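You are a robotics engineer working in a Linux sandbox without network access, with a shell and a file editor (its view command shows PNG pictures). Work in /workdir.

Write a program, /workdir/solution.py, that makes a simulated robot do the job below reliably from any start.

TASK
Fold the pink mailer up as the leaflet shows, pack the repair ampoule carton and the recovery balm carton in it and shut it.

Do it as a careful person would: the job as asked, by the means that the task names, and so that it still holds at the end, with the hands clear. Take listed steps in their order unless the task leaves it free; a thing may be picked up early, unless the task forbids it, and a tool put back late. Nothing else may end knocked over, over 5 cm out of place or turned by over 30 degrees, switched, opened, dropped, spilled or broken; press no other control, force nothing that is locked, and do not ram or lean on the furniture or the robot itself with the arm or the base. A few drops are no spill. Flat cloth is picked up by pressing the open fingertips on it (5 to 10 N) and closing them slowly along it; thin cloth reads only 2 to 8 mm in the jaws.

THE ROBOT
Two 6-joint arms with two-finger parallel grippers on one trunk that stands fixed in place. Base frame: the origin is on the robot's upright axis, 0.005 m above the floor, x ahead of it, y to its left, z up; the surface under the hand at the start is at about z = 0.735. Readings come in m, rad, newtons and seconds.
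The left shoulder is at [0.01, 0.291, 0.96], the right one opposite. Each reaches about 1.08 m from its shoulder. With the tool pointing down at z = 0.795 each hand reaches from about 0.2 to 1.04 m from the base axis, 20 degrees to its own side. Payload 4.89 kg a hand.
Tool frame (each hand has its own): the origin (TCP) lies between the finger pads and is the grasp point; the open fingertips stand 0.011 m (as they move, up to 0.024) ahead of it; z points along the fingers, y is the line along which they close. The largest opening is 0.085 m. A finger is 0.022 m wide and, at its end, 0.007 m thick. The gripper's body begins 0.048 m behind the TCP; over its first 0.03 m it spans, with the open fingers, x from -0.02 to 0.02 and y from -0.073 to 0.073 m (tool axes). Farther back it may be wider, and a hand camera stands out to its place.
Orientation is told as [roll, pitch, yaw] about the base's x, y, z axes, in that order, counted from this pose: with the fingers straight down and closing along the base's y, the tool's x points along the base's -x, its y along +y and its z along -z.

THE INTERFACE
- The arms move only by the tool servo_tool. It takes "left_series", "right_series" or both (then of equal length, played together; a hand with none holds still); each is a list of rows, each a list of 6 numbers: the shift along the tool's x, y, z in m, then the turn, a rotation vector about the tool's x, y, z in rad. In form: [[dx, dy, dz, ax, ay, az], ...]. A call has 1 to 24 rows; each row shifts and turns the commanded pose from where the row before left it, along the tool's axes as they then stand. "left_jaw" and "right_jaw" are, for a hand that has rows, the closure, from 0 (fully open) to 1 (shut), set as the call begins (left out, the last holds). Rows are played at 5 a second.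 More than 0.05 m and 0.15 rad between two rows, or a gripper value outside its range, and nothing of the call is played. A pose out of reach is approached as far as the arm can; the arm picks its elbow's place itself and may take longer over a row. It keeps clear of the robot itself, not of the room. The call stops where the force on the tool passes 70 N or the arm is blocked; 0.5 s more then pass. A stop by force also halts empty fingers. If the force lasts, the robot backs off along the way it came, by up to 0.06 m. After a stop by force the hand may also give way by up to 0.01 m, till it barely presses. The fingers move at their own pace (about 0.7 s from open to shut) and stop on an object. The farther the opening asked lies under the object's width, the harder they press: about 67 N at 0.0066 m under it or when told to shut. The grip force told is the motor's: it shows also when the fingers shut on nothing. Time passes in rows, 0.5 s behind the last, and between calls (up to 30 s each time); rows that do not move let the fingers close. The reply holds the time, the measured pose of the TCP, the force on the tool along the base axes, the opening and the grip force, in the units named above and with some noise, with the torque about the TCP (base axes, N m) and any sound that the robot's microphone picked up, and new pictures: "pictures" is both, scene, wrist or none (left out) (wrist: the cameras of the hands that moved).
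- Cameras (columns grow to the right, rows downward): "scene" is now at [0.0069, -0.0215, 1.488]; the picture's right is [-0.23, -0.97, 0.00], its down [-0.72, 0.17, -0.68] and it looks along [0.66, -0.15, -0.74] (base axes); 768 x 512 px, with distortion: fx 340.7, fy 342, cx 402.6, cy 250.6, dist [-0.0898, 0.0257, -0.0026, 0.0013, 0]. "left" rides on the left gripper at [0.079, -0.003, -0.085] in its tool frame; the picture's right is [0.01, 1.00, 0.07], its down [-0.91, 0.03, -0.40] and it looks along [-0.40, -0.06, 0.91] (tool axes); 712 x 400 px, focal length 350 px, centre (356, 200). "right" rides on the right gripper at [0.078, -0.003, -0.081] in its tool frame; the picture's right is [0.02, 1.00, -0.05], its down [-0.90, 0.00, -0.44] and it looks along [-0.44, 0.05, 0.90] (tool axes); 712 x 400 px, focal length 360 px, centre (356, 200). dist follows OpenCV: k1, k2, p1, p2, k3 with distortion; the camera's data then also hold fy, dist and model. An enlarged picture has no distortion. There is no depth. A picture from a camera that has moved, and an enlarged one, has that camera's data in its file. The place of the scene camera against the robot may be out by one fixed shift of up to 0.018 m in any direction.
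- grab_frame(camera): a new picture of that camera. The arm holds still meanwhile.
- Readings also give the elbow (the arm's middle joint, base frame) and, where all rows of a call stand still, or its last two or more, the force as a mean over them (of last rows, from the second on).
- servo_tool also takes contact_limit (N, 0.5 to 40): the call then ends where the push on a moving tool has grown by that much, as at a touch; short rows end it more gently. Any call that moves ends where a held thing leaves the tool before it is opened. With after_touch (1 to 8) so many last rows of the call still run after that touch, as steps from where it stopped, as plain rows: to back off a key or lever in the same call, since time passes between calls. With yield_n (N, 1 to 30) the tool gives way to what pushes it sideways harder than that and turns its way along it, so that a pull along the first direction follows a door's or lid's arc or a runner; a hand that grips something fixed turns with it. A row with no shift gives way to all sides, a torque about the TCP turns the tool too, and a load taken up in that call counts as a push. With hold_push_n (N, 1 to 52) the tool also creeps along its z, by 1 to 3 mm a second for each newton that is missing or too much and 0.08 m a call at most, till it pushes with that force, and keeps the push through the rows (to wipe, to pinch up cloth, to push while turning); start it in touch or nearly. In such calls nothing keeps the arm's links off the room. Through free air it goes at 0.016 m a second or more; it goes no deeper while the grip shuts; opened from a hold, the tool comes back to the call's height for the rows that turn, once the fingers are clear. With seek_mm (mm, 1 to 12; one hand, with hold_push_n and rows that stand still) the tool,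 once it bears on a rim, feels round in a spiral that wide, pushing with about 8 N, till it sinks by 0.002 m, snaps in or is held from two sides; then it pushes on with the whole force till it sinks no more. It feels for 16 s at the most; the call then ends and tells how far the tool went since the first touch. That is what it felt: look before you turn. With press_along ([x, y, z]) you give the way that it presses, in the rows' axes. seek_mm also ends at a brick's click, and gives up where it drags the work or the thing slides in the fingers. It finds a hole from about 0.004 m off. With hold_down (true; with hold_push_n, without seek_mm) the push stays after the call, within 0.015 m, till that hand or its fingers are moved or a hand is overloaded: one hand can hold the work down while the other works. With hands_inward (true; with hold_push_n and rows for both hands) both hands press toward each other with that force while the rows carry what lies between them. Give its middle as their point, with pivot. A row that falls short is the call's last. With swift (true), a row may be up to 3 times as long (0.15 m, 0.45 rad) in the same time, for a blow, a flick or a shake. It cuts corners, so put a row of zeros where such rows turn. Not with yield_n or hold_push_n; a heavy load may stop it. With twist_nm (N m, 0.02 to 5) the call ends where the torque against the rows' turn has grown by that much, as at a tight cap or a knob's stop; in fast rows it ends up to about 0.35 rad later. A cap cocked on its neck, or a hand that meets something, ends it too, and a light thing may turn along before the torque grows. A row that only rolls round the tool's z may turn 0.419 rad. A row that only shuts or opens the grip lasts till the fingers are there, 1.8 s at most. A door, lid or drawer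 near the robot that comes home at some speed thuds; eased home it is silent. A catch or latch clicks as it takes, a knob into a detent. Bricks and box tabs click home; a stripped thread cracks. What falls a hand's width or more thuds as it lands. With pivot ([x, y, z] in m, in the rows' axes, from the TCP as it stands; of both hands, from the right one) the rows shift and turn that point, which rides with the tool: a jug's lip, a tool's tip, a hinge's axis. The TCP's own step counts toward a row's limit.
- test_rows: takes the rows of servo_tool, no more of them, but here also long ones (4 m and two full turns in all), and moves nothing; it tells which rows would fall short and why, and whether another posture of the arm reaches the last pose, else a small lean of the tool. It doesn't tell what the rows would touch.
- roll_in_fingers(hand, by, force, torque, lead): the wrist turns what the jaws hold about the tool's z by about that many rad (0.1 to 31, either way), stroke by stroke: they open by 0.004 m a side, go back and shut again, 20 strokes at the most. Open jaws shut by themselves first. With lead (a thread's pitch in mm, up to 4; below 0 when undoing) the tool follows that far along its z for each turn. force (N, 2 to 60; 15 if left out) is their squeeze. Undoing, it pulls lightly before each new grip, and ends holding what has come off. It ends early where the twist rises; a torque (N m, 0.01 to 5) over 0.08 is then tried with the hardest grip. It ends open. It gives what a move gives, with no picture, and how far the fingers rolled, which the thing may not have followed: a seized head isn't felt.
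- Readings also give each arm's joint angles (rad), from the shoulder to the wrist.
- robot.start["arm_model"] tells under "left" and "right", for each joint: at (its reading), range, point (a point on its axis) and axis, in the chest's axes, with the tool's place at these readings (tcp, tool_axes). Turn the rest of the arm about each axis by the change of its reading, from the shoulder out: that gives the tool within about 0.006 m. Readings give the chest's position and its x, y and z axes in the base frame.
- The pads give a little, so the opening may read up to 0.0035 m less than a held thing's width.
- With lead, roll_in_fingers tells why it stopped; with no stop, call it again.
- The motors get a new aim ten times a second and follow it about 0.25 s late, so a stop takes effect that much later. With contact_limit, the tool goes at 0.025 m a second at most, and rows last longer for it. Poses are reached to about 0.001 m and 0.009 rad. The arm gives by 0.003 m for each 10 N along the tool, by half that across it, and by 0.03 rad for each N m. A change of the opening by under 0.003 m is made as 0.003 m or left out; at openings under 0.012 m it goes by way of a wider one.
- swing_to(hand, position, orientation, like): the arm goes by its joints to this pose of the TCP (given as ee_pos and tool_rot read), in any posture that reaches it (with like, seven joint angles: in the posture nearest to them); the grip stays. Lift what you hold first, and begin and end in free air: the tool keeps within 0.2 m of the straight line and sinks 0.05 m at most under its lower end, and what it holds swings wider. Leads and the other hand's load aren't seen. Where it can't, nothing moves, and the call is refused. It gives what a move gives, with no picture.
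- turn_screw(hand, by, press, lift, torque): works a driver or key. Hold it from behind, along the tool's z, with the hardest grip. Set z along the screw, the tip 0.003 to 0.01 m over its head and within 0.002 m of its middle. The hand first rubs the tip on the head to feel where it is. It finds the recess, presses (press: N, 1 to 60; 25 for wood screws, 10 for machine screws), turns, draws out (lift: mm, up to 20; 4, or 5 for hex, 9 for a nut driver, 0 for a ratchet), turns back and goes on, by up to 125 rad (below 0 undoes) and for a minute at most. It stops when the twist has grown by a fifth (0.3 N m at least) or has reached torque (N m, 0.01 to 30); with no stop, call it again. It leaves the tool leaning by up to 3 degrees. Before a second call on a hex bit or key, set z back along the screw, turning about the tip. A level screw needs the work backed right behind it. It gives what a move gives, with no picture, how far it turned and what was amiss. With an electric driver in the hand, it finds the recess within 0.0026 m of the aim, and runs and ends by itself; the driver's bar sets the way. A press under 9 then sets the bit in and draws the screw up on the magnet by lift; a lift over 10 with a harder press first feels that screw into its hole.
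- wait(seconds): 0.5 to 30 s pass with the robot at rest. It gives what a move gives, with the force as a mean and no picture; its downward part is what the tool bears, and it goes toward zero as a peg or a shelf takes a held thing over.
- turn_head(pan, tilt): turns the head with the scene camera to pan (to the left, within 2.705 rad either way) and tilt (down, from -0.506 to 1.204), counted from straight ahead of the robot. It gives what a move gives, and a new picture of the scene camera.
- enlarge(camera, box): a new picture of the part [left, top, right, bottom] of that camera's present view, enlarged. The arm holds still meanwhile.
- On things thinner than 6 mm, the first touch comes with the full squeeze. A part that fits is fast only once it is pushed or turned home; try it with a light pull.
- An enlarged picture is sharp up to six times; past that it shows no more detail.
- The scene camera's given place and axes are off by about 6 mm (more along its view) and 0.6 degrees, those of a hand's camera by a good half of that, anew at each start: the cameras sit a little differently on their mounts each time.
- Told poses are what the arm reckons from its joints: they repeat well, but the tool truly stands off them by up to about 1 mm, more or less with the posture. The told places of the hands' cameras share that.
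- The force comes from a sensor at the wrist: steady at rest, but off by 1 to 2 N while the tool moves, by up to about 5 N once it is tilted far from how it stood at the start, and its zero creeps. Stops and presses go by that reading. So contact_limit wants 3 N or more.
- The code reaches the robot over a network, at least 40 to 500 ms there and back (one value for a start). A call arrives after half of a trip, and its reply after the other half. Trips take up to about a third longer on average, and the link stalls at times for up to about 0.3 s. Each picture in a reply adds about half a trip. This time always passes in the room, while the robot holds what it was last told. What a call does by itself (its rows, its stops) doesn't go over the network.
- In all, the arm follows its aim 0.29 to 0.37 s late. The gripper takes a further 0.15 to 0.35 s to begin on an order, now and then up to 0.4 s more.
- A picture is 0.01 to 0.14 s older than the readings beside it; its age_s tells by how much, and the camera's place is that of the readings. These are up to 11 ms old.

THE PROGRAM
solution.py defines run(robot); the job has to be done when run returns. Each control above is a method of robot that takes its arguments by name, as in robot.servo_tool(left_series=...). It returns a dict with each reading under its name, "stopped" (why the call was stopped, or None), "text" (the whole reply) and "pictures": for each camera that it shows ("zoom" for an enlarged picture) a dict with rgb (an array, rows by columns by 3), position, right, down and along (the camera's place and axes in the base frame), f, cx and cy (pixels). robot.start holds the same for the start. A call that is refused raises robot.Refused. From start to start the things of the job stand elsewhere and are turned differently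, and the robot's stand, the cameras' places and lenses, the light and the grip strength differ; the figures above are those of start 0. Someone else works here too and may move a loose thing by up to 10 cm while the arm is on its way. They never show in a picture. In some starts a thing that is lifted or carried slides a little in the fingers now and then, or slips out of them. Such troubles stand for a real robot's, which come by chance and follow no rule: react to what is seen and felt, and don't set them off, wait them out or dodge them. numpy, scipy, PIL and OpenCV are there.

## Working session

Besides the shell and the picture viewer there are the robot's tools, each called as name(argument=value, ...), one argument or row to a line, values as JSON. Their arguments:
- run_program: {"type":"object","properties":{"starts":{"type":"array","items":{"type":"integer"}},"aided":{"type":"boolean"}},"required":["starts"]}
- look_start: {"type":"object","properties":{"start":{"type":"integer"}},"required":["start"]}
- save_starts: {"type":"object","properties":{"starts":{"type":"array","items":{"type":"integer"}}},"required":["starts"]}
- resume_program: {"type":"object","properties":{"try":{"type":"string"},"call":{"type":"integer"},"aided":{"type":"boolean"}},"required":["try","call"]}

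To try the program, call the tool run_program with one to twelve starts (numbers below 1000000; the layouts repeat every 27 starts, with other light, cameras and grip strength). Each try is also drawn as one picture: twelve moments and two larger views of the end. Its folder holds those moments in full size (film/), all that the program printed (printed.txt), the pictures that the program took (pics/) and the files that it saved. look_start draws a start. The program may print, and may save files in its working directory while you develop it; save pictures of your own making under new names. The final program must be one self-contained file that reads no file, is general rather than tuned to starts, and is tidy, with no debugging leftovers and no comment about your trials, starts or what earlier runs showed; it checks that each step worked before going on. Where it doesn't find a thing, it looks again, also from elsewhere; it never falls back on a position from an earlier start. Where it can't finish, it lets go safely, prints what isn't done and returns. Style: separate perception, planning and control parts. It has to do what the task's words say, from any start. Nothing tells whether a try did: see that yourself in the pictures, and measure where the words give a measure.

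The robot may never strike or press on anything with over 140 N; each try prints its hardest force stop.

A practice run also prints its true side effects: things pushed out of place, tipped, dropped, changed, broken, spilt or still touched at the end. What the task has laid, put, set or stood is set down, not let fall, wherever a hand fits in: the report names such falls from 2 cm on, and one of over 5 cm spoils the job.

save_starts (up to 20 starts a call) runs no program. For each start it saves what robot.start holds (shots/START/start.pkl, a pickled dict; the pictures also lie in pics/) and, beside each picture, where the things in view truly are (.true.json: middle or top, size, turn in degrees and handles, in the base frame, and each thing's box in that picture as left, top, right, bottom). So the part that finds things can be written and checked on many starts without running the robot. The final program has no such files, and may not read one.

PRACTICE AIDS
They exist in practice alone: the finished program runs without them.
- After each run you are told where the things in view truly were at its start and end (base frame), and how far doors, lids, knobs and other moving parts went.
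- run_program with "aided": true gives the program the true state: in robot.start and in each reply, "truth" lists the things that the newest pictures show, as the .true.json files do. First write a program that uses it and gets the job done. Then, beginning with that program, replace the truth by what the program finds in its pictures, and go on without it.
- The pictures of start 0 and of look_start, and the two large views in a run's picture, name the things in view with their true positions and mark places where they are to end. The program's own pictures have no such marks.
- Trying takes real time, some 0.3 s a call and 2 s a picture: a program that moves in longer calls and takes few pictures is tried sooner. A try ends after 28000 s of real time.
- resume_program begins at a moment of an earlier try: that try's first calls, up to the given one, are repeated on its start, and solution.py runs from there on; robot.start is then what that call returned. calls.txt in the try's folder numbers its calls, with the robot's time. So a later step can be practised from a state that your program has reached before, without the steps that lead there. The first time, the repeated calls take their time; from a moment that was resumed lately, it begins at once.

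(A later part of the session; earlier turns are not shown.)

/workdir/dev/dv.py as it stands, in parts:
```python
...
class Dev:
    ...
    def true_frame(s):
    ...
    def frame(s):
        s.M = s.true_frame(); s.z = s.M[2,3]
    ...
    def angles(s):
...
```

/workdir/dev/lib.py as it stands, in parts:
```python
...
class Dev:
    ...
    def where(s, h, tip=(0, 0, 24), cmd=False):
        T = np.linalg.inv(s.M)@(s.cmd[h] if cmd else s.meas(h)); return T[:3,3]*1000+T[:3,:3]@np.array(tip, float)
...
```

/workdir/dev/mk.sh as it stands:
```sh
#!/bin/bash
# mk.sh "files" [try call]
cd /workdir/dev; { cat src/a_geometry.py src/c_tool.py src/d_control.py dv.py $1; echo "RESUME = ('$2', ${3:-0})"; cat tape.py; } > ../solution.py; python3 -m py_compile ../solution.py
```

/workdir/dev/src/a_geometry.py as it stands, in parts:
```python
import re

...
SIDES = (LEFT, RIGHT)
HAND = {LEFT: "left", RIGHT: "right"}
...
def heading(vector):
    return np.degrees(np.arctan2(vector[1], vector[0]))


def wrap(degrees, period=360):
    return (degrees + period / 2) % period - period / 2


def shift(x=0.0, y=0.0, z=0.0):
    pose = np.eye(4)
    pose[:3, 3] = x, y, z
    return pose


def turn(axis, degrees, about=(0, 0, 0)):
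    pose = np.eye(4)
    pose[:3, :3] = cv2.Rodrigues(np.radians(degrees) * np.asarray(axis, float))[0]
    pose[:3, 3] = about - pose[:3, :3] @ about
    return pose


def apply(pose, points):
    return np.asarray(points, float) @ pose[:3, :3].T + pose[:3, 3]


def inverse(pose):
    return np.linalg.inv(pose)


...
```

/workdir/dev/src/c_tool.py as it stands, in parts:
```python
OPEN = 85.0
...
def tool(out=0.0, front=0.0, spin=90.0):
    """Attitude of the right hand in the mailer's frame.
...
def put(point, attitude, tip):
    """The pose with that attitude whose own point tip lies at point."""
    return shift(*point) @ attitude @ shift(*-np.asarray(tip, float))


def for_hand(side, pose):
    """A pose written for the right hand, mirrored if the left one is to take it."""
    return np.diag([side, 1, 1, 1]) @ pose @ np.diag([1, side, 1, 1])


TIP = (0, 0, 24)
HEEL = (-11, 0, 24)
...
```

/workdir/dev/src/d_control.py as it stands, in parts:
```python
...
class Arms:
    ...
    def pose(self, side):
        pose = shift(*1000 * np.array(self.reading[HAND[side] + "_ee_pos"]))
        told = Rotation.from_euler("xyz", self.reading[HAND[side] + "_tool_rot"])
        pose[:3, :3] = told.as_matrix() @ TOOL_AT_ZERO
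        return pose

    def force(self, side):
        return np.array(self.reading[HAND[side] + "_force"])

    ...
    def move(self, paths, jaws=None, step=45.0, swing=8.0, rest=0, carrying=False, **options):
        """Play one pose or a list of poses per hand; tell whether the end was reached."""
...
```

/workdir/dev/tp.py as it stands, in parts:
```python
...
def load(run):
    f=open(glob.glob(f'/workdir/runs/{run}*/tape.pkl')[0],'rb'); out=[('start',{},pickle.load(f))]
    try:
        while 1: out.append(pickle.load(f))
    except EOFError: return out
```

View /workdir/pics/m.png

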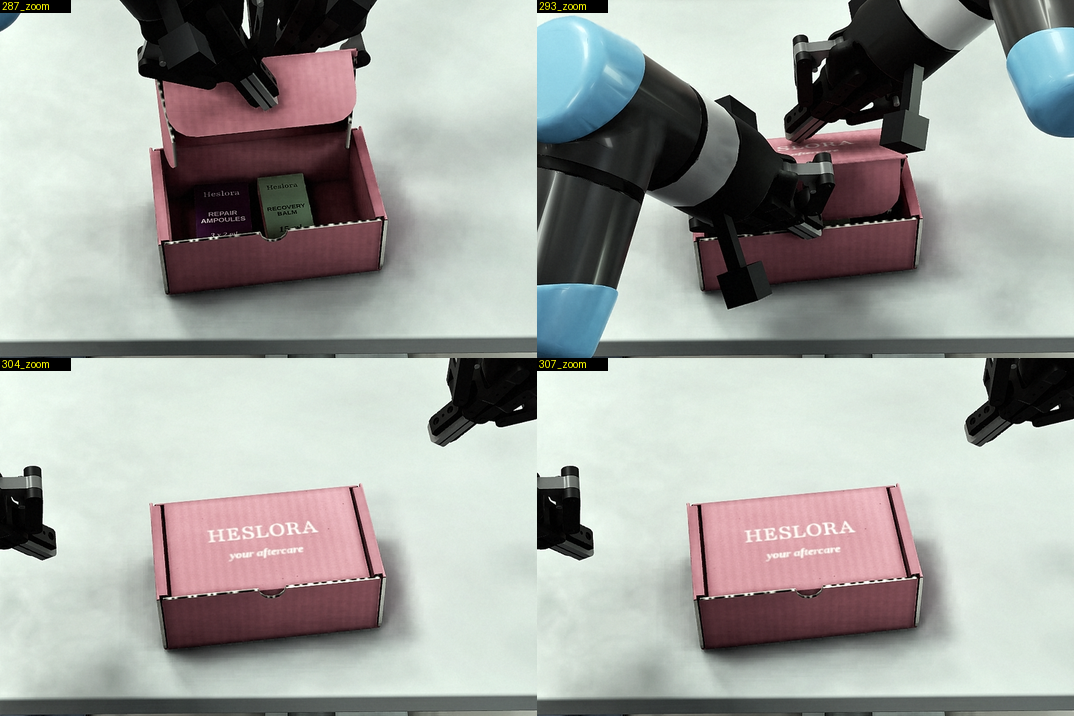

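```bash
cd /workdir/dev
cat > src/b_model.py <<'E'
# ============================================================================
# The mailer
# ============================================================================
# Its frame: the origin on the table under the floor's middle, u to the right, v towards the lid.

SKIN = 1.5                  # half the card's thickness
HALF_DEPTH = 54.0           # to the creases of the front and back walls
HALF_WIDTH = 90.7           # to the creases of the outer walls
WALL = 63.0
RIM = WALL + SKIN
LID = 105.0
EAR_CREASE = 87.5
WING_CREASE = 79.2

Panel = namedtuple("Panel", "parent crease axis outline")


def cut_panels():
    """The flat blank: each panel with the panel it hangs on, its crease and its outline."""
    def panel(parent, crease, axis, outline, mirror=(1, 1)):
        flat = np.array([crease, *outline], float) * mirror
        points = np.column_stack([flat, np.full(len(flat), SKIN)])
        return Panel(parent, points[0], axis, points[1:])

    def whole(half):
        return half + [(-u, v) for u, v in reversed(half)]

    def strip(start, end, half):
        return [(start, -half), (end, -half), (end, half), (start, half)]

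    wall = whole([(87.5, 54), (87.5, 117)])
    tuck = whole([(75.5, 222), (75.5, 266), (73.5, 274), (68, 279), (60, 281)])
    ear = [(87.5, 56.5), (137.5, 56.5), (137.5, 99.5), (112, 114), (87.5, 116)]
    wing = [(79.2, 120), (105, 128), (120, 143), (133, 164), (133, 196), (79.2, 215.5)]
    panels = {
        "floor": panel(None, (0, 0), U, strip(-90.7, 90.7, 54)),
        "front": panel("floor", (0, 54), -U, wall, (1, -1)),
        "back": panel("floor", (0, 54), U, wall),
        "lid": panel("back", (0, 117), U, whole([(80.5, 117), (80.5, 222)])),
        "tuck": panel("lid", (0, 222), U, tuck),
    }
    for side, name in HAND.items():
        axis, mirror = -side * V, (side, 1)
        panels.update({
            name + " front ear": panel("front", (87.5, 0), axis, ear, (side, -1)),
            name + " back ear": panel("back", (87.5, 0), axis, ear, mirror),
            name + " wing": panel("lid", (79.2, 0), axis, wing, mirror),
            name + " outer": panel("floor", (90.7, 0), axis, strip(90.7, 153.7, 55), mirror),
            name + " top": panel(name + " outer", (153.7, 0), axis, strip(153.7, 160.7, 51), mirror),
            name + " inner": panel(name + " top", (160.7, 0), axis, strip(160.7, 221.5, 48), mirror),
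        })
    return panels


PANELS = cut_panels()


def faces(folds, eye=(0, 0, 1000)):
    """Outlines of the faces turned towards the eye, with the creases folded by these angles."""
    placed, outlines = {None: np.eye(4)}, []
    for name, panel in PANELS.items():
        placed[name] = placed[panel.parent] @ turn(panel.axis, folds.get(name, 0), panel.crease)
        towards = np.sign(apply(inverse(placed[name]), eye)[2])
        outlines.append(apply(placed[name], panel.outline + towards * SKIN * Z))
    return outlines


E
sed -i 's/^import re$/import re\nfrom collections import namedtuple/' src/a_geometry.py
cd /workdir; python3 - <<'E'
import pickle, json, numpy as np, cv2
exec(open('dev/src/a_geometry.py').read())
np.set_printoptions(suppress=True,precision=2,linewidth=200)
def project(c,P):
    q=P-np.array(c['position']); z=q@c['along']; x=q@c['right']/z; y=q@c['down']/z
    if 'dist' in c:
        k1,k2,p1,p2,k3=c['dist']; r=x*x+y*y; g=1+k1*r+k2*r*r+k3*r**3
        x,y=x*g+2*p1*x*y+p2*(r+2*x*x), y*g+p1*(r+2*y*y)+2*p2*x*y
    return c['cx']+c['f']*x-.5, c['cy']+c.get('fy',c['f'])*y-.5
for i in range(12):
    s=pickle.load(open(f'shots/{i}/start.pkl','rb')); c=s['pictures']['scene']
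    T={t['name']:t for t in json.load(open(f'shots/{i}/pics/000_scene.true.json'))['things']}
    m=T['pink mailer']; M=shift(*m['centre'])@turn(Z,m['yaw'])
    def col(P):
        x,y=project(c,np.array(P)); return np.median(c['rgb'][int(y)-2:int(y)+3,int(x)-2:int(x)+3].reshape(-1,3),0).astype(int)
    print(i,m['centre'],m['yaw'],col(m['centre']),col(apply(M,(-.2,.22,0))),[(n[:8],(apply(inverse(M),t['centre'])[:2]*1000).astype(int).tolist(),int(wrap(t['yaw']-m['yaw']))) for n,t in T.items() if 'mailer' not in n], s['head pan, tilt'])
print([k for k in c if k!='rgb'])
E
```

```text
0 [0.665, -0.172, 0.736] -99.0 [233 191 195] [225 237 229] [('repair a', [-275, 60], 16), ('recovery', [398, 18], 28)] [-0.227, 0.829]
1 [0.778, 0.111, 0.744] -73.0 [208 186 215] [27 31 35] [('repair a', [-326, 104], 17), ('recovery', [321, 39], -11)] [-0.002, 0.588]
2 [0.715, -0.109, 0.75] -99.0 [237 156 158] [197 175 175] [('repair a', [-388, 14], -1), ('recovery', [299, 100], -7), ('blue plu', [427, 149], 22)] [-0.035, 0.799]
3 [0.779, 0.139, 0.746] -48.0 [212 166 176] [50 31 59] [('repair a', [-198, 245], -16), ('recovery', [332, -98], -41)] [0.204, 0.761]
4 [0.746, 0.05, 0.739] -59.0 [229 173 186] [223 216 220] [('repair a', [-257, 159], -29), ('recovery', [350, -185], 4)] [0.094, 0.656]
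5 [0.737, -0.131, 0.745] -77.0 [235 186 184] [190 195 178] [('repair a', [-272, 149], -45), ('recovery', [298, -123], -53), ('blue plu', [531, -88], 146), ('yellow p', [504, -47], 148)] [-0.166, 0.787]
6 [0.687, -0.269, 0.733] -80.0 [195 141 154] [158 151 155] [('repair a', [-327, 141], -52), ('recovery', [259, -61], -32), ('blue plu', [468, -78], 147)] [-0.168, 0.81]
7 [0.713, -0.043, 0.735] -119.0 [250 195 199] [211 211 199] [('repair a', [-338, -60], 47), ('recovery', [236, 150], -8), ('blue plu', [386, 363], -161), ('yellow p', [337, 368], -160), ('red plug', [312, 385], 37), ('green pl', [287, 401], 29)] [-0.054, 0.806]
8 [0.702, -0.077, 0.74] -111.0 [203 154 147] [213 209 201] [('repair a', [-291, 30], -2), ('recovery', [415, 114], 6), ('blue plu', [567, 213], -178), ('yellow p', [580, 240], 28), ('red plug', [503, 256], 16), ('green pl', [485, 279], 9), ('orange p', [465, 302], -176)] [-0.201, 0.808]
9 [0.78, -0.109, 0.746] -114.0 [207 154 177] [192 186 198] [('repair a', [-333, 6], 21), ('recovery', [346, 107], 26)] [-0.218, 0.771]
10 [0.757, -0.015, 0.736] -84.0 [240 189 200] [196 189 191] [('repair a', [-299, 160], -36), ('recovery', [374, 3], -14)] [-0.052, 0.764]
11 [0.668, 0.162, 0.75] -51.0 [254 209 193] [229 243 226] [('repair a', [-220, 159], 8), ('recovery', [319, -118], -41)] [0.168, 0.834]
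['position', 'right', 'down', 'along', 'f', 'cx', 'cy', 'fy', 'dist', 'model', 'age_s']
```

```bash
cd /workdir; cat > dev/src/b_perception.py <<'E'
# ============================================================================
# Perception
# ============================================================================

class View:
    """A picture with its camera, in mm."""

    def __init__(self, picture, camera):
        self.camera = camera
        self.rgb = np.asarray(picture["rgb"], np.float32)
        self.told = shift(*1000 * np.array(picture["position"]))
        axes = np.column_stack([picture[axis] for axis in ("right", "down", "along")])
        self.told[:3, :3] = Rotation.from_matrix(axes).as_matrix()
        self.pose = self.told
        self.focal = np.array([picture["f"], picture.get("fy", picture["f"])])
        self.centre = np.array([picture["cx"], picture["cy"]]) - 0.5
        self.lens = picture.get("dist", (0, 0, 0, 0, 0))

    def mount(self, error):
        """Correct the told pose by a shift and a turn in the camera's own axes."""
        self.pose = self.told @ shift(*error[:3]) @ turn(error[3:], 1)
        return self

    def project(self, points):
        local = apply(inverse(self.pose), points)
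        x, y = np.moveaxis(local[..., :2] / np.maximum(local[..., 2:], 1), -1, 0)
        k1, k2, p1, p2, k3 = self.lens
        r2 = x * x + y * y
        gain = 1 + k1 * r2 + k2 * r2 ** 2 + k3 * r2 ** 3
        bent = (x * gain + 2 * p1 * x * y + p2 * (r2 + 2 * x * x),
                y * gain + p1 * (r2 + 2 * y * y) + 2 * p2 * x * y)
        return np.stack(bent, -1) * self.focal + self.centre

    def sample(self, points):
        """The colours at a grid of points; black outside the picture."""
        return cv2.remap(self.rgb, self.project(points).astype(np.float32), None, cv2.INTER_LINEAR)


def grid(frame, half_u, half_v, step):
    """Points on a frame's ground plane, in rows along u."""
    u, v = np.meshgrid(np.arange(-half_u, half_u + 1, step), np.arange(-half_v, half_v + 1, step))
    return apply(frame, np.dstack([u, v, 0 * u]))


def redness(rgb):
    return np.log((rgb[..., 0] + 20) / (rgb[..., 1] + 20))


E
cat > dev/ld.py <<'E'
import pickle, json, glob
exec(''.join(open(f).read() for f in sorted(glob.glob('/workdir/dev/src/*.py'))))
np.set_printoptions(suppress=True,precision=2,linewidth=200)
def shot(i):
    s=pickle.load(open(f'/workdir/shots/{i}/start.pkl','rb')); T={}
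    for c in ('left','right','scene'): T.update({t['name']:t for t in json.load(open(f'/workdir/shots/{i}/pics/000_{c}.true.json'))['things']})
    m=T['pink mailer']; return s,T,shift(*1000*np.array(m['centre'])-(0,0,2))@turn(Z,m['yaw'])
def sheet(ims, cols):
    ims=[np.clip(i if i.ndim==3 else np.dstack([i]*3),0,255).astype('u1') for i in ims]
    h=max(i.shape[0] for i in ims); w=max(i.shape[1] for i in ims)
    ims=[np.pad(i,((0,h+2-i.shape[0]),(0,w+2-i.shape[1]),(0,0))) for i in ims]; ims+=[0*ims[0]]*(-len(ims)%cols)
    cv2.imwrite('/workdir/pics/m.png',np.vstack([np.hstack(ims[k:k+cols]) for k in range(0,len(ims),cols)])[...,::-1])
def load(run):
    f=open(glob.glob(f'/workdir/runs/{run}/tape.pkl')[0],'rb'); out=[('start',{},pickle.load(f))]
    try:
        while 1: out.append(pickle.load(f))
    except EOFError: return out
E
cd dev; python3 - <<'E'
from ld import *
o=[]
for i in range(12):
    s,T,M=shot(i); v=View(s['pictures']['scene'],'scene')
    im=v.sample(grid(shift(M[0,3]+80,M[1,3],M[2,3])@turn(Z,-90),620,360,2.5))[::-1]
    o+=[im]
sheet(o,3)
E
```

```text
(no output)
```

View /workdir/pics/m.png

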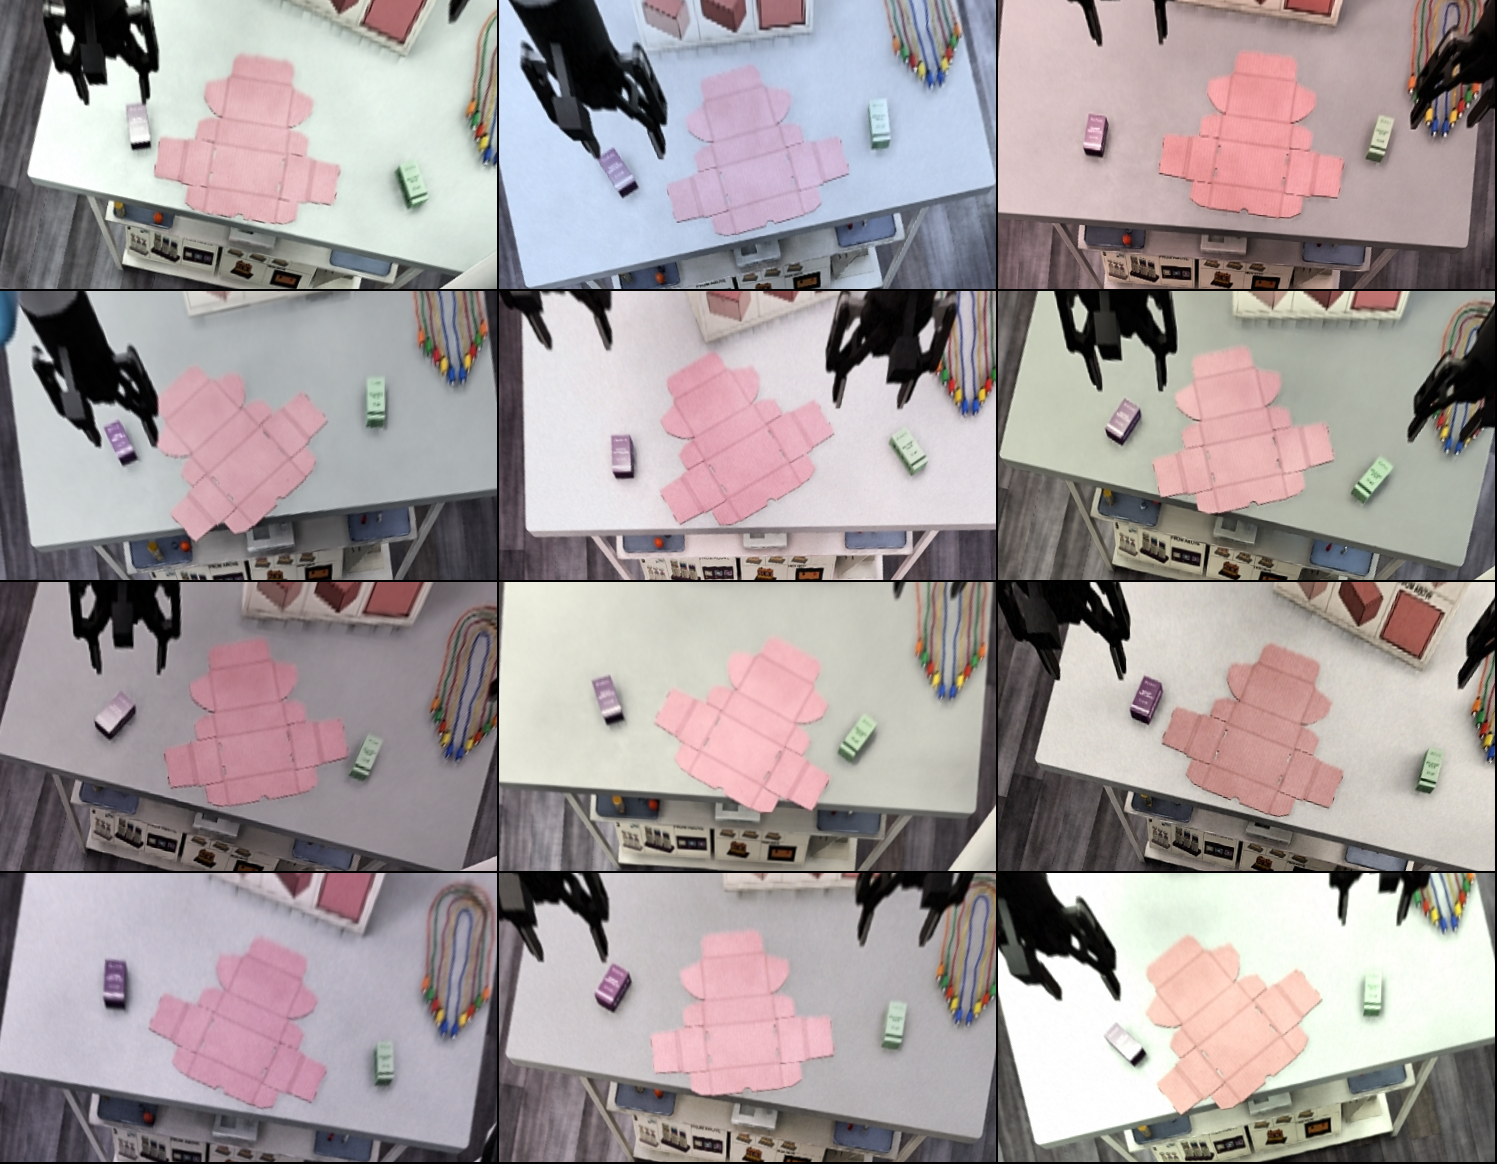

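```bash
cd /workdir/dev; python3 - <<'E'
s=open('src/b_perception.py').read()
s=s[:s.index('def redness')]+'''def table_white(view, frame):
    """The colour of the bare table round a frame, which shows the light's cast."""
    colours = view.sample(grid(frame @ shift(y=120), 450, 240, 10)).reshape(-1, 3)
    colours = colours[colours.min(1) > 70]
    if len(colours) < 20:
        return np.full(3, 200.0)
    ratio = colours[:, 0] / colours[:, 1]
    return np.median(colours[ratio < np.percentile(ratio, 20) + 0.06], axis=0)


def pinkness(view, frame):
    """Per pixel: about 0 on anything grey, 1 or more on the mailer."""
    white = table_white(view, frame)
    return (view.rgb[..., 0] - view.rgb[..., 1] * white[0] / white[1]) / 45


def fill(polygons, shape):
    mask = np.zeros(shape, np.uint8)
    for polygon in polygons:
        cv2.fillPoly(mask, [np.round(np.clip(polygon, -9999, 9999) * 16).astype(np.int32)], 1, shift=4)
    return mask


def pick(image, pixels):
    return cv2.remap(image, np.float32(pixels), None, cv2.INTER_LINEAR, borderMode=cv2.BORDER_REPLICATE)


def eye_in(view, frame):
    return apply(inverse(frame), view.pose[:3, 3])


class Overlay:
    """Compares the mailer's outline with the pink in a view, both thrown onto the table."""

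    STEP = 4.0

    def __init__(self, view, frame, half=560):
        self.view, self.frame, self.half = view, frame, half
        points = grid(frame, half, half, self.STEP)
        pink = np.clip(2 * pick(pinkness(view, frame), view.project(points)) - 1, -1, 1)
        hidden = view.sample(points).max(-1) < 45
        self.votes = np.float32(np.where(hidden, 0, pink))

    def shape(self, frame, folds):
        eye = eye_in(self.view, self.frame)
        outlines = [apply(inverse(self.frame) @ frame, face) for face in faces(folds, eye_in(self.view, frame))]
        thrown = [eye[:2] + (face - eye)[:, :2] * eye[2] / (eye[2] - face[:, 2:]) for face in outlines]
        return fill([(face + self.half) / self.STEP for face in thrown], self.votes.shape)

    def best_frame(self, frame, folds, yaws):
        found = []
        for yaw in yaws:
            shape = self.shape(frame @ turn(Z, yaw), folds)
            left, top, width, height = cv2.boundingRect(shape)
            stamp = np.float32(shape[top:top + height, left:left + width])
            _, score, _, place = cv2.minMaxLoc(cv2.matchTemplate(self.votes, stamp, cv2.TM_CCORR))
            way = self.frame[:3, :2] @ (np.subtract(place, (left, top)) * self.STEP)
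            found.append((score - 0.5 * abs(yaw), shift(*way) @ frame @ turn(Z, yaw)))
        return max(found, key=lambda item: item[0])[1]

    def best_fold(self, frame, folds, name):
        angles = np.arange(-10, 131, 4)
        scores = [(self.shape(frame, {**folds, name: angle}) * self.votes).sum() for angle in angles]
        return angles[np.argmax(scores - 0.3 * abs(angles - folds.get(name, 0)))]

    def agreement(self, frame, folds):
        """The share of the outline's inside that is pink, of what can be seen of it."""
        votes = self.votes[self.shape(frame, folds) > 0]
        return (votes > 0).sum() / max((votes != 0).sum(), len(votes) / 2)


def edge_weights(spacing=5.0):
    """Matrices that make points along all panel edges, and their directions, from the corners."""
    corners = np.eye(sum(len(panel.outline) for panel in PANELS.values()))
    points, directions, first = [], [], 0
    for panel in PANELS.values():
        count = len(panel.outline)
        for here, there in zip(range(count), np.roll(range(count), -1)):
            length = np.linalg.norm(panel.outline[there] - panel.outline[here])
            along = (corners[first + there] - corners[first + here]) / length
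            for distance in np.arange(3, length - 2, spacing):
                points.append(corners[first + here] + distance * along)
                directions.append(along)
        first += count
    return np.array(points), np.array(directions)


EDGE_POINTS, EDGE_DIRECTIONS = edge_weights()


def corners_in(view, frame, folds):
    return apply(frame, np.vstack(faces(folds, eye_in(view, frame))))


def edge_marks(view, pink, frame, folds, reach):
    """Pair points of the expected outline with the nearest end of the pink, within reach mm."""
    scale = view.focal[0] / np.linalg.norm(eye_in(view, frame))
    corners = corners_in(view, frame, folds)
    pixels = view.project(EDGE_POINTS @ corners)
    normals = (view.project((EDGE_POINTS + EDGE_DIRECTIONS) @ corners) - pixels) @ [[0, 1], [-1, 0]]
    normals /= np.linalg.norm(normals, axis=1, keepdims=True) + 1e-9
    shape = fill([view.project(apply(frame, face)) for face in faces(folds, eye_in(view, frame))], pink.shape)
    aside = normals * max(4 * scale, 2)
    behind, ahead = pick(np.float32(shape), [pixels - aside, pixels + aside]).round()
    normals *= (behind - ahead)[:, None]
    offsets = np.linspace(-1.5, 1.5, 61) * reach * scale
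    profiles = pick(np.clip(pink, 0, 1 if reach > 4 else 3), pixels[:, None] + offsets[:, None] * normals[:, None])
    drops = -ndimage.gaussian_filter1d(profiles, 4, order=1)[:, 10:-10] * 10
    peak = drops.argmax(1)
    good = (drops.max(1) > 0.25) & (peak > 0) & (peak < 40)
    found = pixels + offsets[10 + peak, None] * normals
    return EDGE_POINTS[good], found[good], normals[good] / scale


MOUNT_SPREAD = {"scene": [10.0] * 3 + [0.6] * 3, "left": [3.0] * 3 + [0.35] * 3, "right": [3.0] * 3 + [0.35] * 3}

Fit = namedtuple("Fit", "frame folds mounts misfit")


def fit_outline(views, frame, folds, loose=(), calibrate=False):
    """Settle the mailer's place and its loose creases, or the cameras' mounts, on the seen edges."""
    cameras = sorted({view.camera for view in views}) if calibrate else []
    spread = np.concatenate([[50, 50, 20] + [3] * len(loose), *(MOUNT_SPREAD[name] for name in cameras)])
    pinks = [np.float32(pinkness(view, frame)) for view in views]

    def unpack(guess):
        guess = guess * spread
        mounts = dict(zip(cameras, guess[3 + len(loose):].reshape(-1, 6)))
        for view in views if calibrate else ():
            view.mount(mounts[view.camera])
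        bent = {name: folds.get(name, 0) + more for name, more in zip(loose, guess[3:])}
        return frame @ shift(*guess[:2]) @ turn(Z, guess[2]), {**folds, **bent}, mounts

    def gaps(guess):
        place, angles, _ = unpack(guess)
        return np.concatenate([((view.project(weights @ corners_in(view, place, angles)) - found) * normals).sum(1)
                               for view, (weights, found, normals) in zip(views, marks)])

    def residuals(guess):
        gap = gaps(guess)
        return np.r_[gap / np.hypot(1, 3 * gap / reach), guess]

    guess = np.zeros(len(spread))
    for reach in (24, 16, 10, 6, 4) if calibrate else (12, 7, 4):
        place, angles, _ = unpack(guess)
        marks = [edge_marks(view, pink, place, angles, reach) for view, pink in zip(views, pinks)]
        guess = least_squares(residuals, guess, max_nfev=15, ftol=1e-4).x
    left = np.abs(gaps(guess))
    return Fit(*unpack(guess), np.median(left) if len(left) > 30 * len(views) else np.inf)


'''
open('src/b_perception.py','w').write(s)
E
python3 - <<'E'
from ld import *
import time
for i in range(12):
    s,T,M=shot(i); v=View(s['pictures']['scene'],'scene'); t=time.time()
    F=shift(750,0,740)@turn(Z,-90); o=Overlay(v,F,720); F=o.best_frame(F,{},range(-90,91,5)); f=fit_outline([v],F,{})
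    D=inverse(M)@f.frame; print(i,D[:3,3],round(heading(D[:,0]),1),round(f.misfit,2),round(o.agreement(f.frame,{}),2),round(time.time()-t,2))
T=load('029_start0'); print(View(T[0][2]['pictures']['scene'],'').told)
z=[r for n,k,r in T if n=='enlarge'][0]['pictures']['zoom']; print(View(z,'').told, {k:v for k,v in z.items() if k in ('f','fy','cx','cy','dist')})
E
```

```text
0 [-7.33  4.95  6.  ] -0.2 1.29 0.99 0.29
1 [ 24.18 -14.61  -2.  ] -1.3 inf 0.97 0.21
2 [ 2.61 30.07 -8.  ] -0.2 1.51 0.99 0.24
3 [ 2.25  0.66 -4.  ] 0.8 inf 0.99 0.23
4 [2.82 6.31 3.  ] -0.4 0.75 0.99 0.19
5 [-3.57 19.89 -3.  ] -0.8 0.62 0.98 0.21
6 [14.66 -1.83  9.  ] -0.3 inf 0.97 0.24
7 [-16.86   5.1    7.  ] 0.4 1.2 0.99 0.25
8 [14.29  3.36  2.  ] -0.7 0.93 0.99 0.21
9 [-24.35  -7.63  -4.  ] 0.5 0.79 0.97 0.23
10 [-12.06   3.24   6.  ] -0.1 0.7 0.98 0.19
11 [-5.08 36.53 -8.  ] 0.1 1.89 0.99 0.25
[[  -0.23   -0.72    0.66    6.9 ]
 [  -0.97    0.17   -0.15  -21.5 ]
 [   0.     -0.68   -0.74 1488.  ]
 [   0.      0.      0.      1.  ]]
[[  -0.23   -0.72    0.66    6.3 ]
 [  -0.97    0.17   -0.15  -21.4 ]
 [   0.     -0.68   -0.74 1488.  ]
 [   0.      0.      0.      1.  ]] {'f': 1622.3, 'cx': 353.4, 'cy': 260.5}
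```

```bash
cd /workdir/dev; python3 - <<'E'
s=open('src/b_perception.py').read()
s=s.replace("* reach * scale\n","* max(reach * scale, 4)\n")
s+='''class Eyes:
    """Takes pictures and applies what is known of the cameras' mounts."""

    def __init__(self, robot):
        self.robot = robot
        self.mounts = {name: np.zeros(6) for name in MOUNT_SPREAD}
        self.scene = View(robot.start["pictures"]["scene"], "scene")

    def grab(self, camera):
        picture = self.robot.grab_frame(camera=camera)["pictures"][camera]
        return View(picture, camera).mount(self.mounts[camera])

    def turn_head(self, pan, tilt):
        self.scene = View(self.robot.turn_head(pan=pan, tilt=tilt)["pictures"]["scene"], "scene")

    def zoom(self, points):
        """An enlarged picture of the scene camera that takes in these points."""
        pixels = self.scene.mount(self.mounts["scene"]).project(points)
        whole = np.array(self.scene.rgb.shape[1::-1])
        half = whole / 2 * np.clip(((np.ptp(pixels, axis=0) + 24) / whole).max(), 1 / 6, 0.9)
        middle = np.clip((pixels.min(0) + pixels.max(0)) / 2, half, whole - half)
        box = [int(edge) for edge in (*middle - half, *middle + half)]
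        picture = self.robot.enlarge(camera="scene", box=box)["pictures"]["zoom"]
        return View(picture, "scene").mount(self.mounts["scene"])


'''
open('src/b_perception.py','w').write(s)
E
sed -i 's#src/a_geometry.py src/c_tool.py src/d_control.py#src/*.py#' mk.sh
cat > s1.py <<'E'
def run(robot):
    d = Dev(robot); eyes = Eyes(d.spy); a = d.a
    F = shift(750,0,740)@turn(Z,-90); F = Overlay(eyes.scene,F,720).best_frame(F,{},range(-90,91,5))
    go = lambda fr, p, jaws=None, **k: a.move({h: fr@for_hand(h, np.array(p)) for h in SIDES}, jaws, **k)
    P = lambda z: put((125,0,z), tool(20), HEEL)
    go(F, [P(120), P(25)], {s: 0 for s in SIDES}); zs = []
    for h in SIDES:
        a.move({h: F@for_hand(h,P(-25))}, step=5, contact_limit=4)
        z = apply(a.pose(h), HEEL)[2]; zs.append(z); print('touch', round(z-d.z,1), a.force(h))
    F[2,3] = np.mean(zs)-3
    N = shift(*apply(F,(0,70,0)))@turn(Z,-90)
    go(F, P(80))
    go(N, put((150,-130,310), tool(15,0,0), TIP), {s: OPEN for s in SIDES}); views = [eyes.grab(c) for c in ('left','right')]
    go(N, put((210,-10,270), tool(45), TIP)); views += [eyes.grab(c) for c in ('left','right')]
    go(N, put((330,-110,200), tool(15,0,0), TIP)); views.append(eyes.zoom(apply(F, np.vstack(faces({})))))
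    f = fit_outline(views, F, {}, calibrate=True); D = inverse(d.true_frame())@f.frame
    print(D[:3,3], round(heading(D[:,0]),2), round(f.misfit,2))
    eyes.mounts = f.mounts; eyes.zoom(apply(N, [(-450,-200,0),(450,-200,0),(0,200,0)])); eyes.grab('left'); eyes.grab('right')
E
./mk.sh s1.py
```

```text
(no output)
```

run_program(
  starts=[1,6,11],
  aided=true,
)

```text
start 1: the program ran to its end; ended at 26 s after 15 calls; force stops 0; side effects: none; picture: runs/030_start1/film.png
truly, at the start (base frame, m): pink mailer middle [0.778, 0.111, 0.744], turned -73.0 degrees; repair ampoule carton middle [0.782, 0.454, 0.752], turned -56.0 degrees; pink mailer inside top [0.782, 0.112, 0.745], turned -73.0 degrees; recovery balm carton middle [0.91, -0.185, 0.752], turned -84.0 degrees; pink mailer left front ear middle [0.666, 0.193, 0.744], turned to -0.0 degrees (shut 90.0, open 0.0); pink mailer left inner wall middle [0.724, 0.294, 0.744], turned to 0.0 degrees (shut 90.0, open 0.0); pink mailer left wall top middle [0.734, 0.262, 0.744], turned to 0.0 degrees (shut 90.0, open 0.0); pink mailer left outer wall middle [0.744, 0.228, 0.744], turned to -0.0 degrees (shut 90.0, open 0.0); pink mailer front wall middle [0.697, 0.086, 0.744], turned to 0.0 degrees (shut 90.0, open 0.0)
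truly, at the end (base frame, m): pink mailer middle [0.779, 0.111, 0.744], turned -73.0 degrees; repair ampoule carton middle [0.782, 0.454, 0.752], turned -56.0 degrees; pink mailer inside top [0.783, 0.112, 0.745], turned -73.0 degrees; recovery balm carton middle [0.91, -0.185, 0.752], turned -84.0 degrees; pink mailer left inner wall middle [0.724, 0.294, 0.744], turned to 0.0 degrees (shut 90.0, open 0.0); pink mailer left wall top middle [0.734, 0.262, 0.744], turned to 0.0 degrees (shut 90.0, open 0.0); pink mailer right inner wall middle [0.833, -0.073, 0.744], turned to -0.0 degrees (shut 90.0, open 0.0); pink mailer right front ear middle [0.73, -0.02, 0.744], turned to 0.0 degrees (shut 90.0, open 0.0); pink mailer right wall top middle [0.824, -0.04, 0.744], turned to 0.1 degrees (shut 90.0, open 0.0); pink mailer left outer wall middle [0.744, 0.228, 0.744], turned to -0.0 degrees (shut 90.0, open 0.0); pink mailer left back ear middle [0.828, 0.241, 0.744], turned to 0.0 degrees (shut 90.0, open 0.0); pink mailer right outer wall middle [0.814, -0.007, 0.744], turned to -0.0 degrees (shut 90.0, open 0.0); pink mailer left front ear middle [0.667, 0.193, 0.744], turned to 0.0 degrees (shut 90.0, open 0.0); pink mailer left lid wing middle [0.912, 0.257, 0.744], turned to 0.0 degrees (shut 90.0, open 0.0); blue plug middle [1.024, -0.312, 0.749], turned 100.0 degrees; pink mailer right back ear middle [0.891, 0.028, 0.744], turned to 0.0 degrees (shut 90.0, open 0.0)
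truly, parts that move: pink mailer left front ear turns from 90 (shut) to 0 (open) degrees: -0 at the start, -0 to -0 on the way, 0 at the end; pink mailer left inner wall turns from 90 (shut) to 0 (open) degrees: 0 at the start, 0 to 0 on the way, 0 at the end; pink mailer left wall top turns from 90 (shut) to 0 (open) degrees: 0 at the start, 0 to 0 on the way, 0 at the end; pink mailer left outer wall turns from 90 (shut) to 0 (open) degrees: -0 at the start, -0 to -0 on the way, -0 at the end; pink mailer front wall turns from 90 (shut) to 0 (open) degrees: 0 at the start, 0 to 0 on the way, 0 at the end; pink mailer right wall top turns from 90 (shut) to 0 (open) degrees: 0 at the start, 0 to 0.1 on the way, 0.1 at the end; pink mailer right outer wall turns from 90 (shut) to 0 (open) degrees: -0 at the start, -0 to -0 on the way, -0 at the end; pink mailer right inner wall turns from 90 (shut) to 0 (open) degrees: 0 at the start, 0 to 0 on the way, -0 at the end
  !2 STOP stopped in row 6 (left hand): the force on the tool changed by as much
touch 4.2 [ 0.5 -0.2  2.4]
  !3 STOP stopped in row 7 (right hand): the force on the tool changed by as muc
touch 2.7 [ 0.3 -0.8  1.1]
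[-0.1 -0.4  0.4] -0.75 0.53

start 6: the program ran to its end; ended at 23 s after 15 calls; force stops 0; side effects: none; picture: runs/030_start6/film.png
truly, at the start (base frame, m): pink mailer middle [0.687, -0.269, 0.733], turned -80.0 degrees; repair ampoule carton middle [0.77, 0.078, 0.742], turned -132.0 degrees; pink mailer inside top [0.691, -0.269, 0.735], turned -80.0 degrees; recovery balm carton middle [0.671, -0.535, 0.74], turned -112.0 degrees; pink mailer left inner wall middle [0.653, -0.081, 0.733], turned to 0.0 degrees (shut 90.0, open 0.0); pink mailer left wall top middle [0.659, -0.114, 0.733], turned to 0.0 degrees (shut 90.0, open 0.0); pink mailer left front ear middle [0.585, -0.175, 0.733], turned to -0.0 degrees (shut 90.0, open 0.0); pink mailer left outer wall middle [0.665, -0.149, 0.733], turned to -0.0 degrees (shut 90.0, open 0.0); pink mailer left back ear middle [0.75, -0.145, 0.733], turned to 0.0 degrees (shut 90.0, open 0.0); pink mailer right front ear middle [0.624, -0.394, 0.733], turned to -0.0 degrees (shut 90.0, open 0.0); pink mailer right inner wall middle [0.721, -0.458, 0.733], turned to 0.0 degrees (shut 90.0, open 0.0); pink mailer right wall top middle [0.715, -0.424, 0.733], turned to 0.0 degrees (shut 90.0, open 0.0); pink mailer front wall middle [0.603, -0.284, 0.733], turned to 0.0 degrees (shut 90.0, open 0.0); pink mailer right outer wall middle [0.708, -0.39, 0.733], turned to -0.0 degrees (shut 90.0, open 0.0); pink mailer left lid wing middle [0.836, -0.139, 0.733], turned to 0.0 degrees (shut 90.0, open 0.0); blue plug middle [0.691, -0.744, 0.738], turned 67.0 degrees
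truly, at the end (base frame, m): pink mailer middle [0.687, -0.27, 0.733], turned -80.0 degrees; repair ampoule carton middle [0.77, 0.078, 0.742], turned -132.0 degrees; pink mailer inside top [0.691, -0.269, 0.735], turned -80.0 degrees; recovery balm carton middle [0.671, -0.535, 0.74], turned -112.0 degrees; blue plug middle [0.691, -0.744, 0.738], turned 67.0 degrees; yellow plug middle [0.72, -0.734, 0.738], turned 68.0 degrees; pink mailer left inner wall middle [0.653, -0.081, 0.733], turned to -0.0 degrees (shut 90.0, open 0.0); red plug middle [0.748, -0.725, 0.738], turned -89.0 degrees; blue plug middle [0.685, -0.769, 0.738], turned 67.0 degrees; green plug middle [0.776, -0.716, 0.738], turned -99.0 degrees; pink mailer right inner wall middle [0.721, -0.458, 0.733], turned to 0.0 degrees (shut 90.0, open 0.0); orange plug middle [0.805, -0.707, 0.738], turned 68.0 degrees; pink mailer left wall top middle [0.659, -0.115, 0.733], turned to 0.0 degrees (shut 90.0, open 0.0); yellow plug middle [0.705, -0.791, 0.738], turned -76.0 degrees; pink mailer right wall top middle [0.715, -0.424, 0.733], turned to 0.1 degrees (shut 90.0, open 0.0); red plug middle [0.725, -0.812, 0.738], turned -85.0 degrees
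truly, parts that move: pink mailer left inner wall turns from 90 (shut) to 0 (open) degrees: 0 at the start, 0 to 0 on the way, -0 at the end; pink mailer left wall top turns from 90 (shut) to 0 (open) degrees: 0 at the start, 0 to 0 on the way, 0 at the end; pink mailer left front ear turns from 90 (shut) to 0 (open) degrees: -0 at the start, -0 to -0 on the way, 0 at the end; pink mailer left outer wall turns from 90 (shut) to 0 (open) degrees: -0 at the start, -0 to -0 on the way, -0 at the end; pink mailer left back ear turns from 90 (shut) to 0 (open) degrees: 0 at the start, 0 to 0 on the way, 0 at the end; pink mailer right front ear turns from 90 (shut) to 0 (open) degrees: -0 at the start, -0 to -0 on the way, -0 at the end; pink mailer right inner wall turns from 90 (shut) to 0 (open) degrees: 0 at the start, 0 to 0 on the way, 0 at the end; pink mailer right wall top turns from 90 (shut) to 0 (open) degrees: 0 at the start, 0 to 0.1 on the way, 0.1 at the end
  !2 STOP stopped in row 8 (left hand): the force on the tool changed by as much
touch 3.9 [-1.2  1.6  1.4]
  !3 STOP stopped in row 8 (right hand): the force on the tool changed by as muc
touch 3.5 [-0.2  0.1  0.8]
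[-1.2 -0.7  0.7] -0.07 0.52

start 11: the program ran to its end; ended at 25 s after 15 calls; force stops 0; side effects: none; picture: runs/030_start11/film.png
truly, at the start (base frame, m): pink mailer middle [0.668, 0.162, 0.75], turned -51.0 degrees; repair ampoule carton middle [0.653, 0.434, 0.758], turned -43.0 degrees; pink mailer inside top [0.671, 0.165, 0.752], turned -51.0 degrees; recovery balm carton middle [0.777, -0.161, 0.758], turned -92.0 degrees; pink mailer left inner wall middle [0.547, 0.311, 0.75], turned to 0.0 degrees (shut 90.0, open 0.0); pink mailer right front ear middle [0.673, 0.023, 0.75], turned to -0.0 degrees (shut 90.0, open 0.0); pink mailer left wall top middle [0.568, 0.284, 0.75], turned to 0.0 degrees (shut 90.0, open 0.0); pink mailer left outer wall middle [0.59, 0.257, 0.75], turned to -0.0 degrees (shut 90.0, open 0.0); pink mailer right inner wall middle [0.788, 0.014, 0.75], turned to 0.0 degrees (shut 90.0, open 0.0); pink mailer right wall top middle [0.767, 0.04, 0.75], turned to 0.0 degrees (shut 90.0, open 0.0); pink mailer left front ear middle [0.532, 0.196, 0.75], turned to -0.0 degrees (shut 90.0, open 0.0); pink mailer left back ear middle [0.663, 0.302, 0.75], turned to 0.0 degrees (shut 90.0, open 0.0); pink mailer right outer wall middle [0.745, 0.067, 0.75], turned to -0.0 degrees (shut 90.0, open 0.0); pink mailer front wall middle [0.601, 0.109, 0.75], turned to 0.0 degrees (shut 90.0, open 0.0); pink mailer left lid wing middle [0.734, 0.349, 0.75], turned to 0.0 degrees (shut 90.0, open 0.0); pink mailer back wall middle [0.734, 0.216, 0.75], turned to -0.0 degrees (shut 90.0, open 0.0)
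truly, at the end (base frame, m): pink mailer middle [0.668, 0.162, 0.75], turned -51.0 degrees; repair ampoule carton middle [0.653, 0.434, 0.758], turned -43.0 degrees; pink mailer inside top [0.671, 0.165, 0.752], turned -51.0 degrees; recovery balm carton middle [0.777, -0.161, 0.758], turned -92.0 degrees; pink mailer right front ear middle [0.673, 0.023, 0.75], turned to 0.0 degrees (shut 90.0, open 0.0); pink mailer right inner wall middle [0.789, 0.014, 0.75], turned to 0.0 degrees (shut 90.0, open 0.0); pink mailer right wall top middle [0.767, 0.04, 0.75], turned to 0.0 degrees (shut 90.0, open 0.0); pink mailer right outer wall middle [0.745, 0.067, 0.75], turned to -0.0 degrees (shut 90.0, open 0.0); pink mailer front wall middle [0.602, 0.109, 0.75], turned to 0.0 degrees (shut 90.0, open 0.0); pink mailer left lid wing middle [0.735, 0.349, 0.75], turned to 0.0 degrees (shut 90.0, open 0.0); pink mailer left back ear middle [0.663, 0.302, 0.75], turned to 0.0 degrees (shut 90.0, open 0.0); pink mailer left inner wall middle [0.547, 0.311, 0.75], turned to -0.0 degrees (shut 90.0, open 0.0); pink mailer left wall top middle [0.569, 0.284, 0.75], turned to 0.1 degrees (shut 90.0, open 0.0); pink mailer right back ear middle [0.804, 0.129, 0.75], turned to 0.0 degrees (shut 90.0, open 0.0); pink mailer left outer wall middle [0.591, 0.257, 0.75], turned to -0.0 degrees (shut 90.0, open 0.0); pink mailer left front ear middle [0.533, 0.196, 0.75], turned to 0.0 degrees (shut 90.0, open 0.0)
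truly, parts that move: pink mailer left inner wall turns from 90 (shut) to 0 (open) degrees: 0 at the start, 0 to 0 on the way, -0 at the end; pink mailer right front ear turns from 90 (shut) to 0 (open) degrees: -0 at the start, -0 to -0 on the way, 0 at the end; pink mailer left wall top turns from 90 (shut) to 0 (open) degrees: 0 at the start, 0 to 0.1 on the way, 0.1 at the end; pink mailer left outer wall turns from 90 (shut) to 0 (open) degrees: -0 at the start, -0 to -0 on the way, -0 at the end; pink mailer right inner wall turns from 90 (shut) to 0 (open) degrees: 0 at the start, 0 to 0 on the way, 0 at the end; pink mailer right wall top turns from 90 (shut) to 0 (open) degrees: 0 at the start, 0 to 0 on the way, 0 at the end; pink mailer left front ear turns from 90 (shut) to 0 (open) degrees: -0 at the start, -0 to -0 on the way, 0 at the end; pink mailer left back ear turns from 90 (shut) to 0 (open) degrees: 0 at the start, 0 to 0 on the way, 0 at the end
  !2 STOP stopped in row 5 (left hand): the force on the tool changed by as much
touch 3.8 [-0.6  0.2  3.2]
  !3 STOP stopped in row 5 (right hand): the force on the tool changed by as muc
touch 3.9 [0.  2.3 0.7]
[-0.1 -0.3  0.8] -0.09 0.54
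```

```bash
cd /workdir/dev; cat >> ld.py <<'E'
def views(T):
    return [View(p, 'scene' if c=='zoom' else c) for n,k,r in T[1:] if not isinstance(r,str) for c,p in (r.get('pictures') or {}).items()]
def draw(v,F,folds):
    im=np.ascontiguousarray(v.rgb.astype('u1'))
    for f in faces(folds,eye_in(v,F)): cv2.polylines(im,[(v.project(apply(F,f))*16).astype('i4')],True,(0,90,255),1,cv2.LINE_AA,4)
    return im
def truth(r,n): return next((t for t in r.get('truth',[]) if t['name']==n),None)
def tframe(r): m=truth(r,'pink mailer'); return shift(*1000*np.array(m['centre'])-(0,0,2))@turn(Z,m['yaw'])
E
python3 - <<'E'
from ld import *
o=[]; acc=[]
for i in (1,6,11):
    T=load(f'030_start{i}'); vs=views(T); F=tframe(T[0][2])
    f=fit_outline(vs[:5],F,{},calibrate=True); print(f.mounts)
    for v in vs: v.mount(f.mounts[v.camera])
    o+=[cv2.resize(x,None,fx=.5,fy=.5,interpolation=cv2.INTER_AREA) for x in (vs[0].rgb,vs[3].rgb,vs[5].rgb,vs[6].rgb)]
    for v in vs[:4]: acc.append(v.sample(grid(f.frame@shift(0,82,3),240,210,.5))[::-1])
sheet(o,4)
im=np.median(acc,0).astype('u1'); im=np.ascontiguousarray(im)
for fc in faces({}):
    p=(fc[:,:2]*[1,-1]+[240,292])*2
    if fc[:,0].max()>0: cv2.polylines(im[:,480:],[((p-[480,0])*16).astype('i4')],True,(0,90,255),1,cv2.LINE_AA,4)
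cv2.imwrite('/workdir/pics/n.png',im[...,::-1])
E
```

```text
{'left': array([-0.02, -0.04, -6.47, -0.42, -0.15,  0.36]), 'right': array([ 0.54, -3.22, -2.  ,  0.19, -0.17,  0.73]), 'scene': array([-19.58,   2.96,  13.46,   0.35,  -0.35,   0.09])}
{'left': array([ 1.34, -1.88,  1.29, -0.11,  0.11,  0.62]), 'right': array([ 0.45, -0.07,  4.49, -0.61,  0.22,  0.02]), 'scene': array([-8.89, 15.97, -0.13,  0.33, -0.31,  0.01])}
{'left': array([-1.41, -3.55, -1.65,  0.11,  0.02,  0.32]), 'right': array([-3.95,  0.22,  1.5 , -0.2 ,  0.5 ,  0.26]), 'scene': array([ 9.04,  7.44, 10.14, -0.44,  0.25,  0.15])}
```

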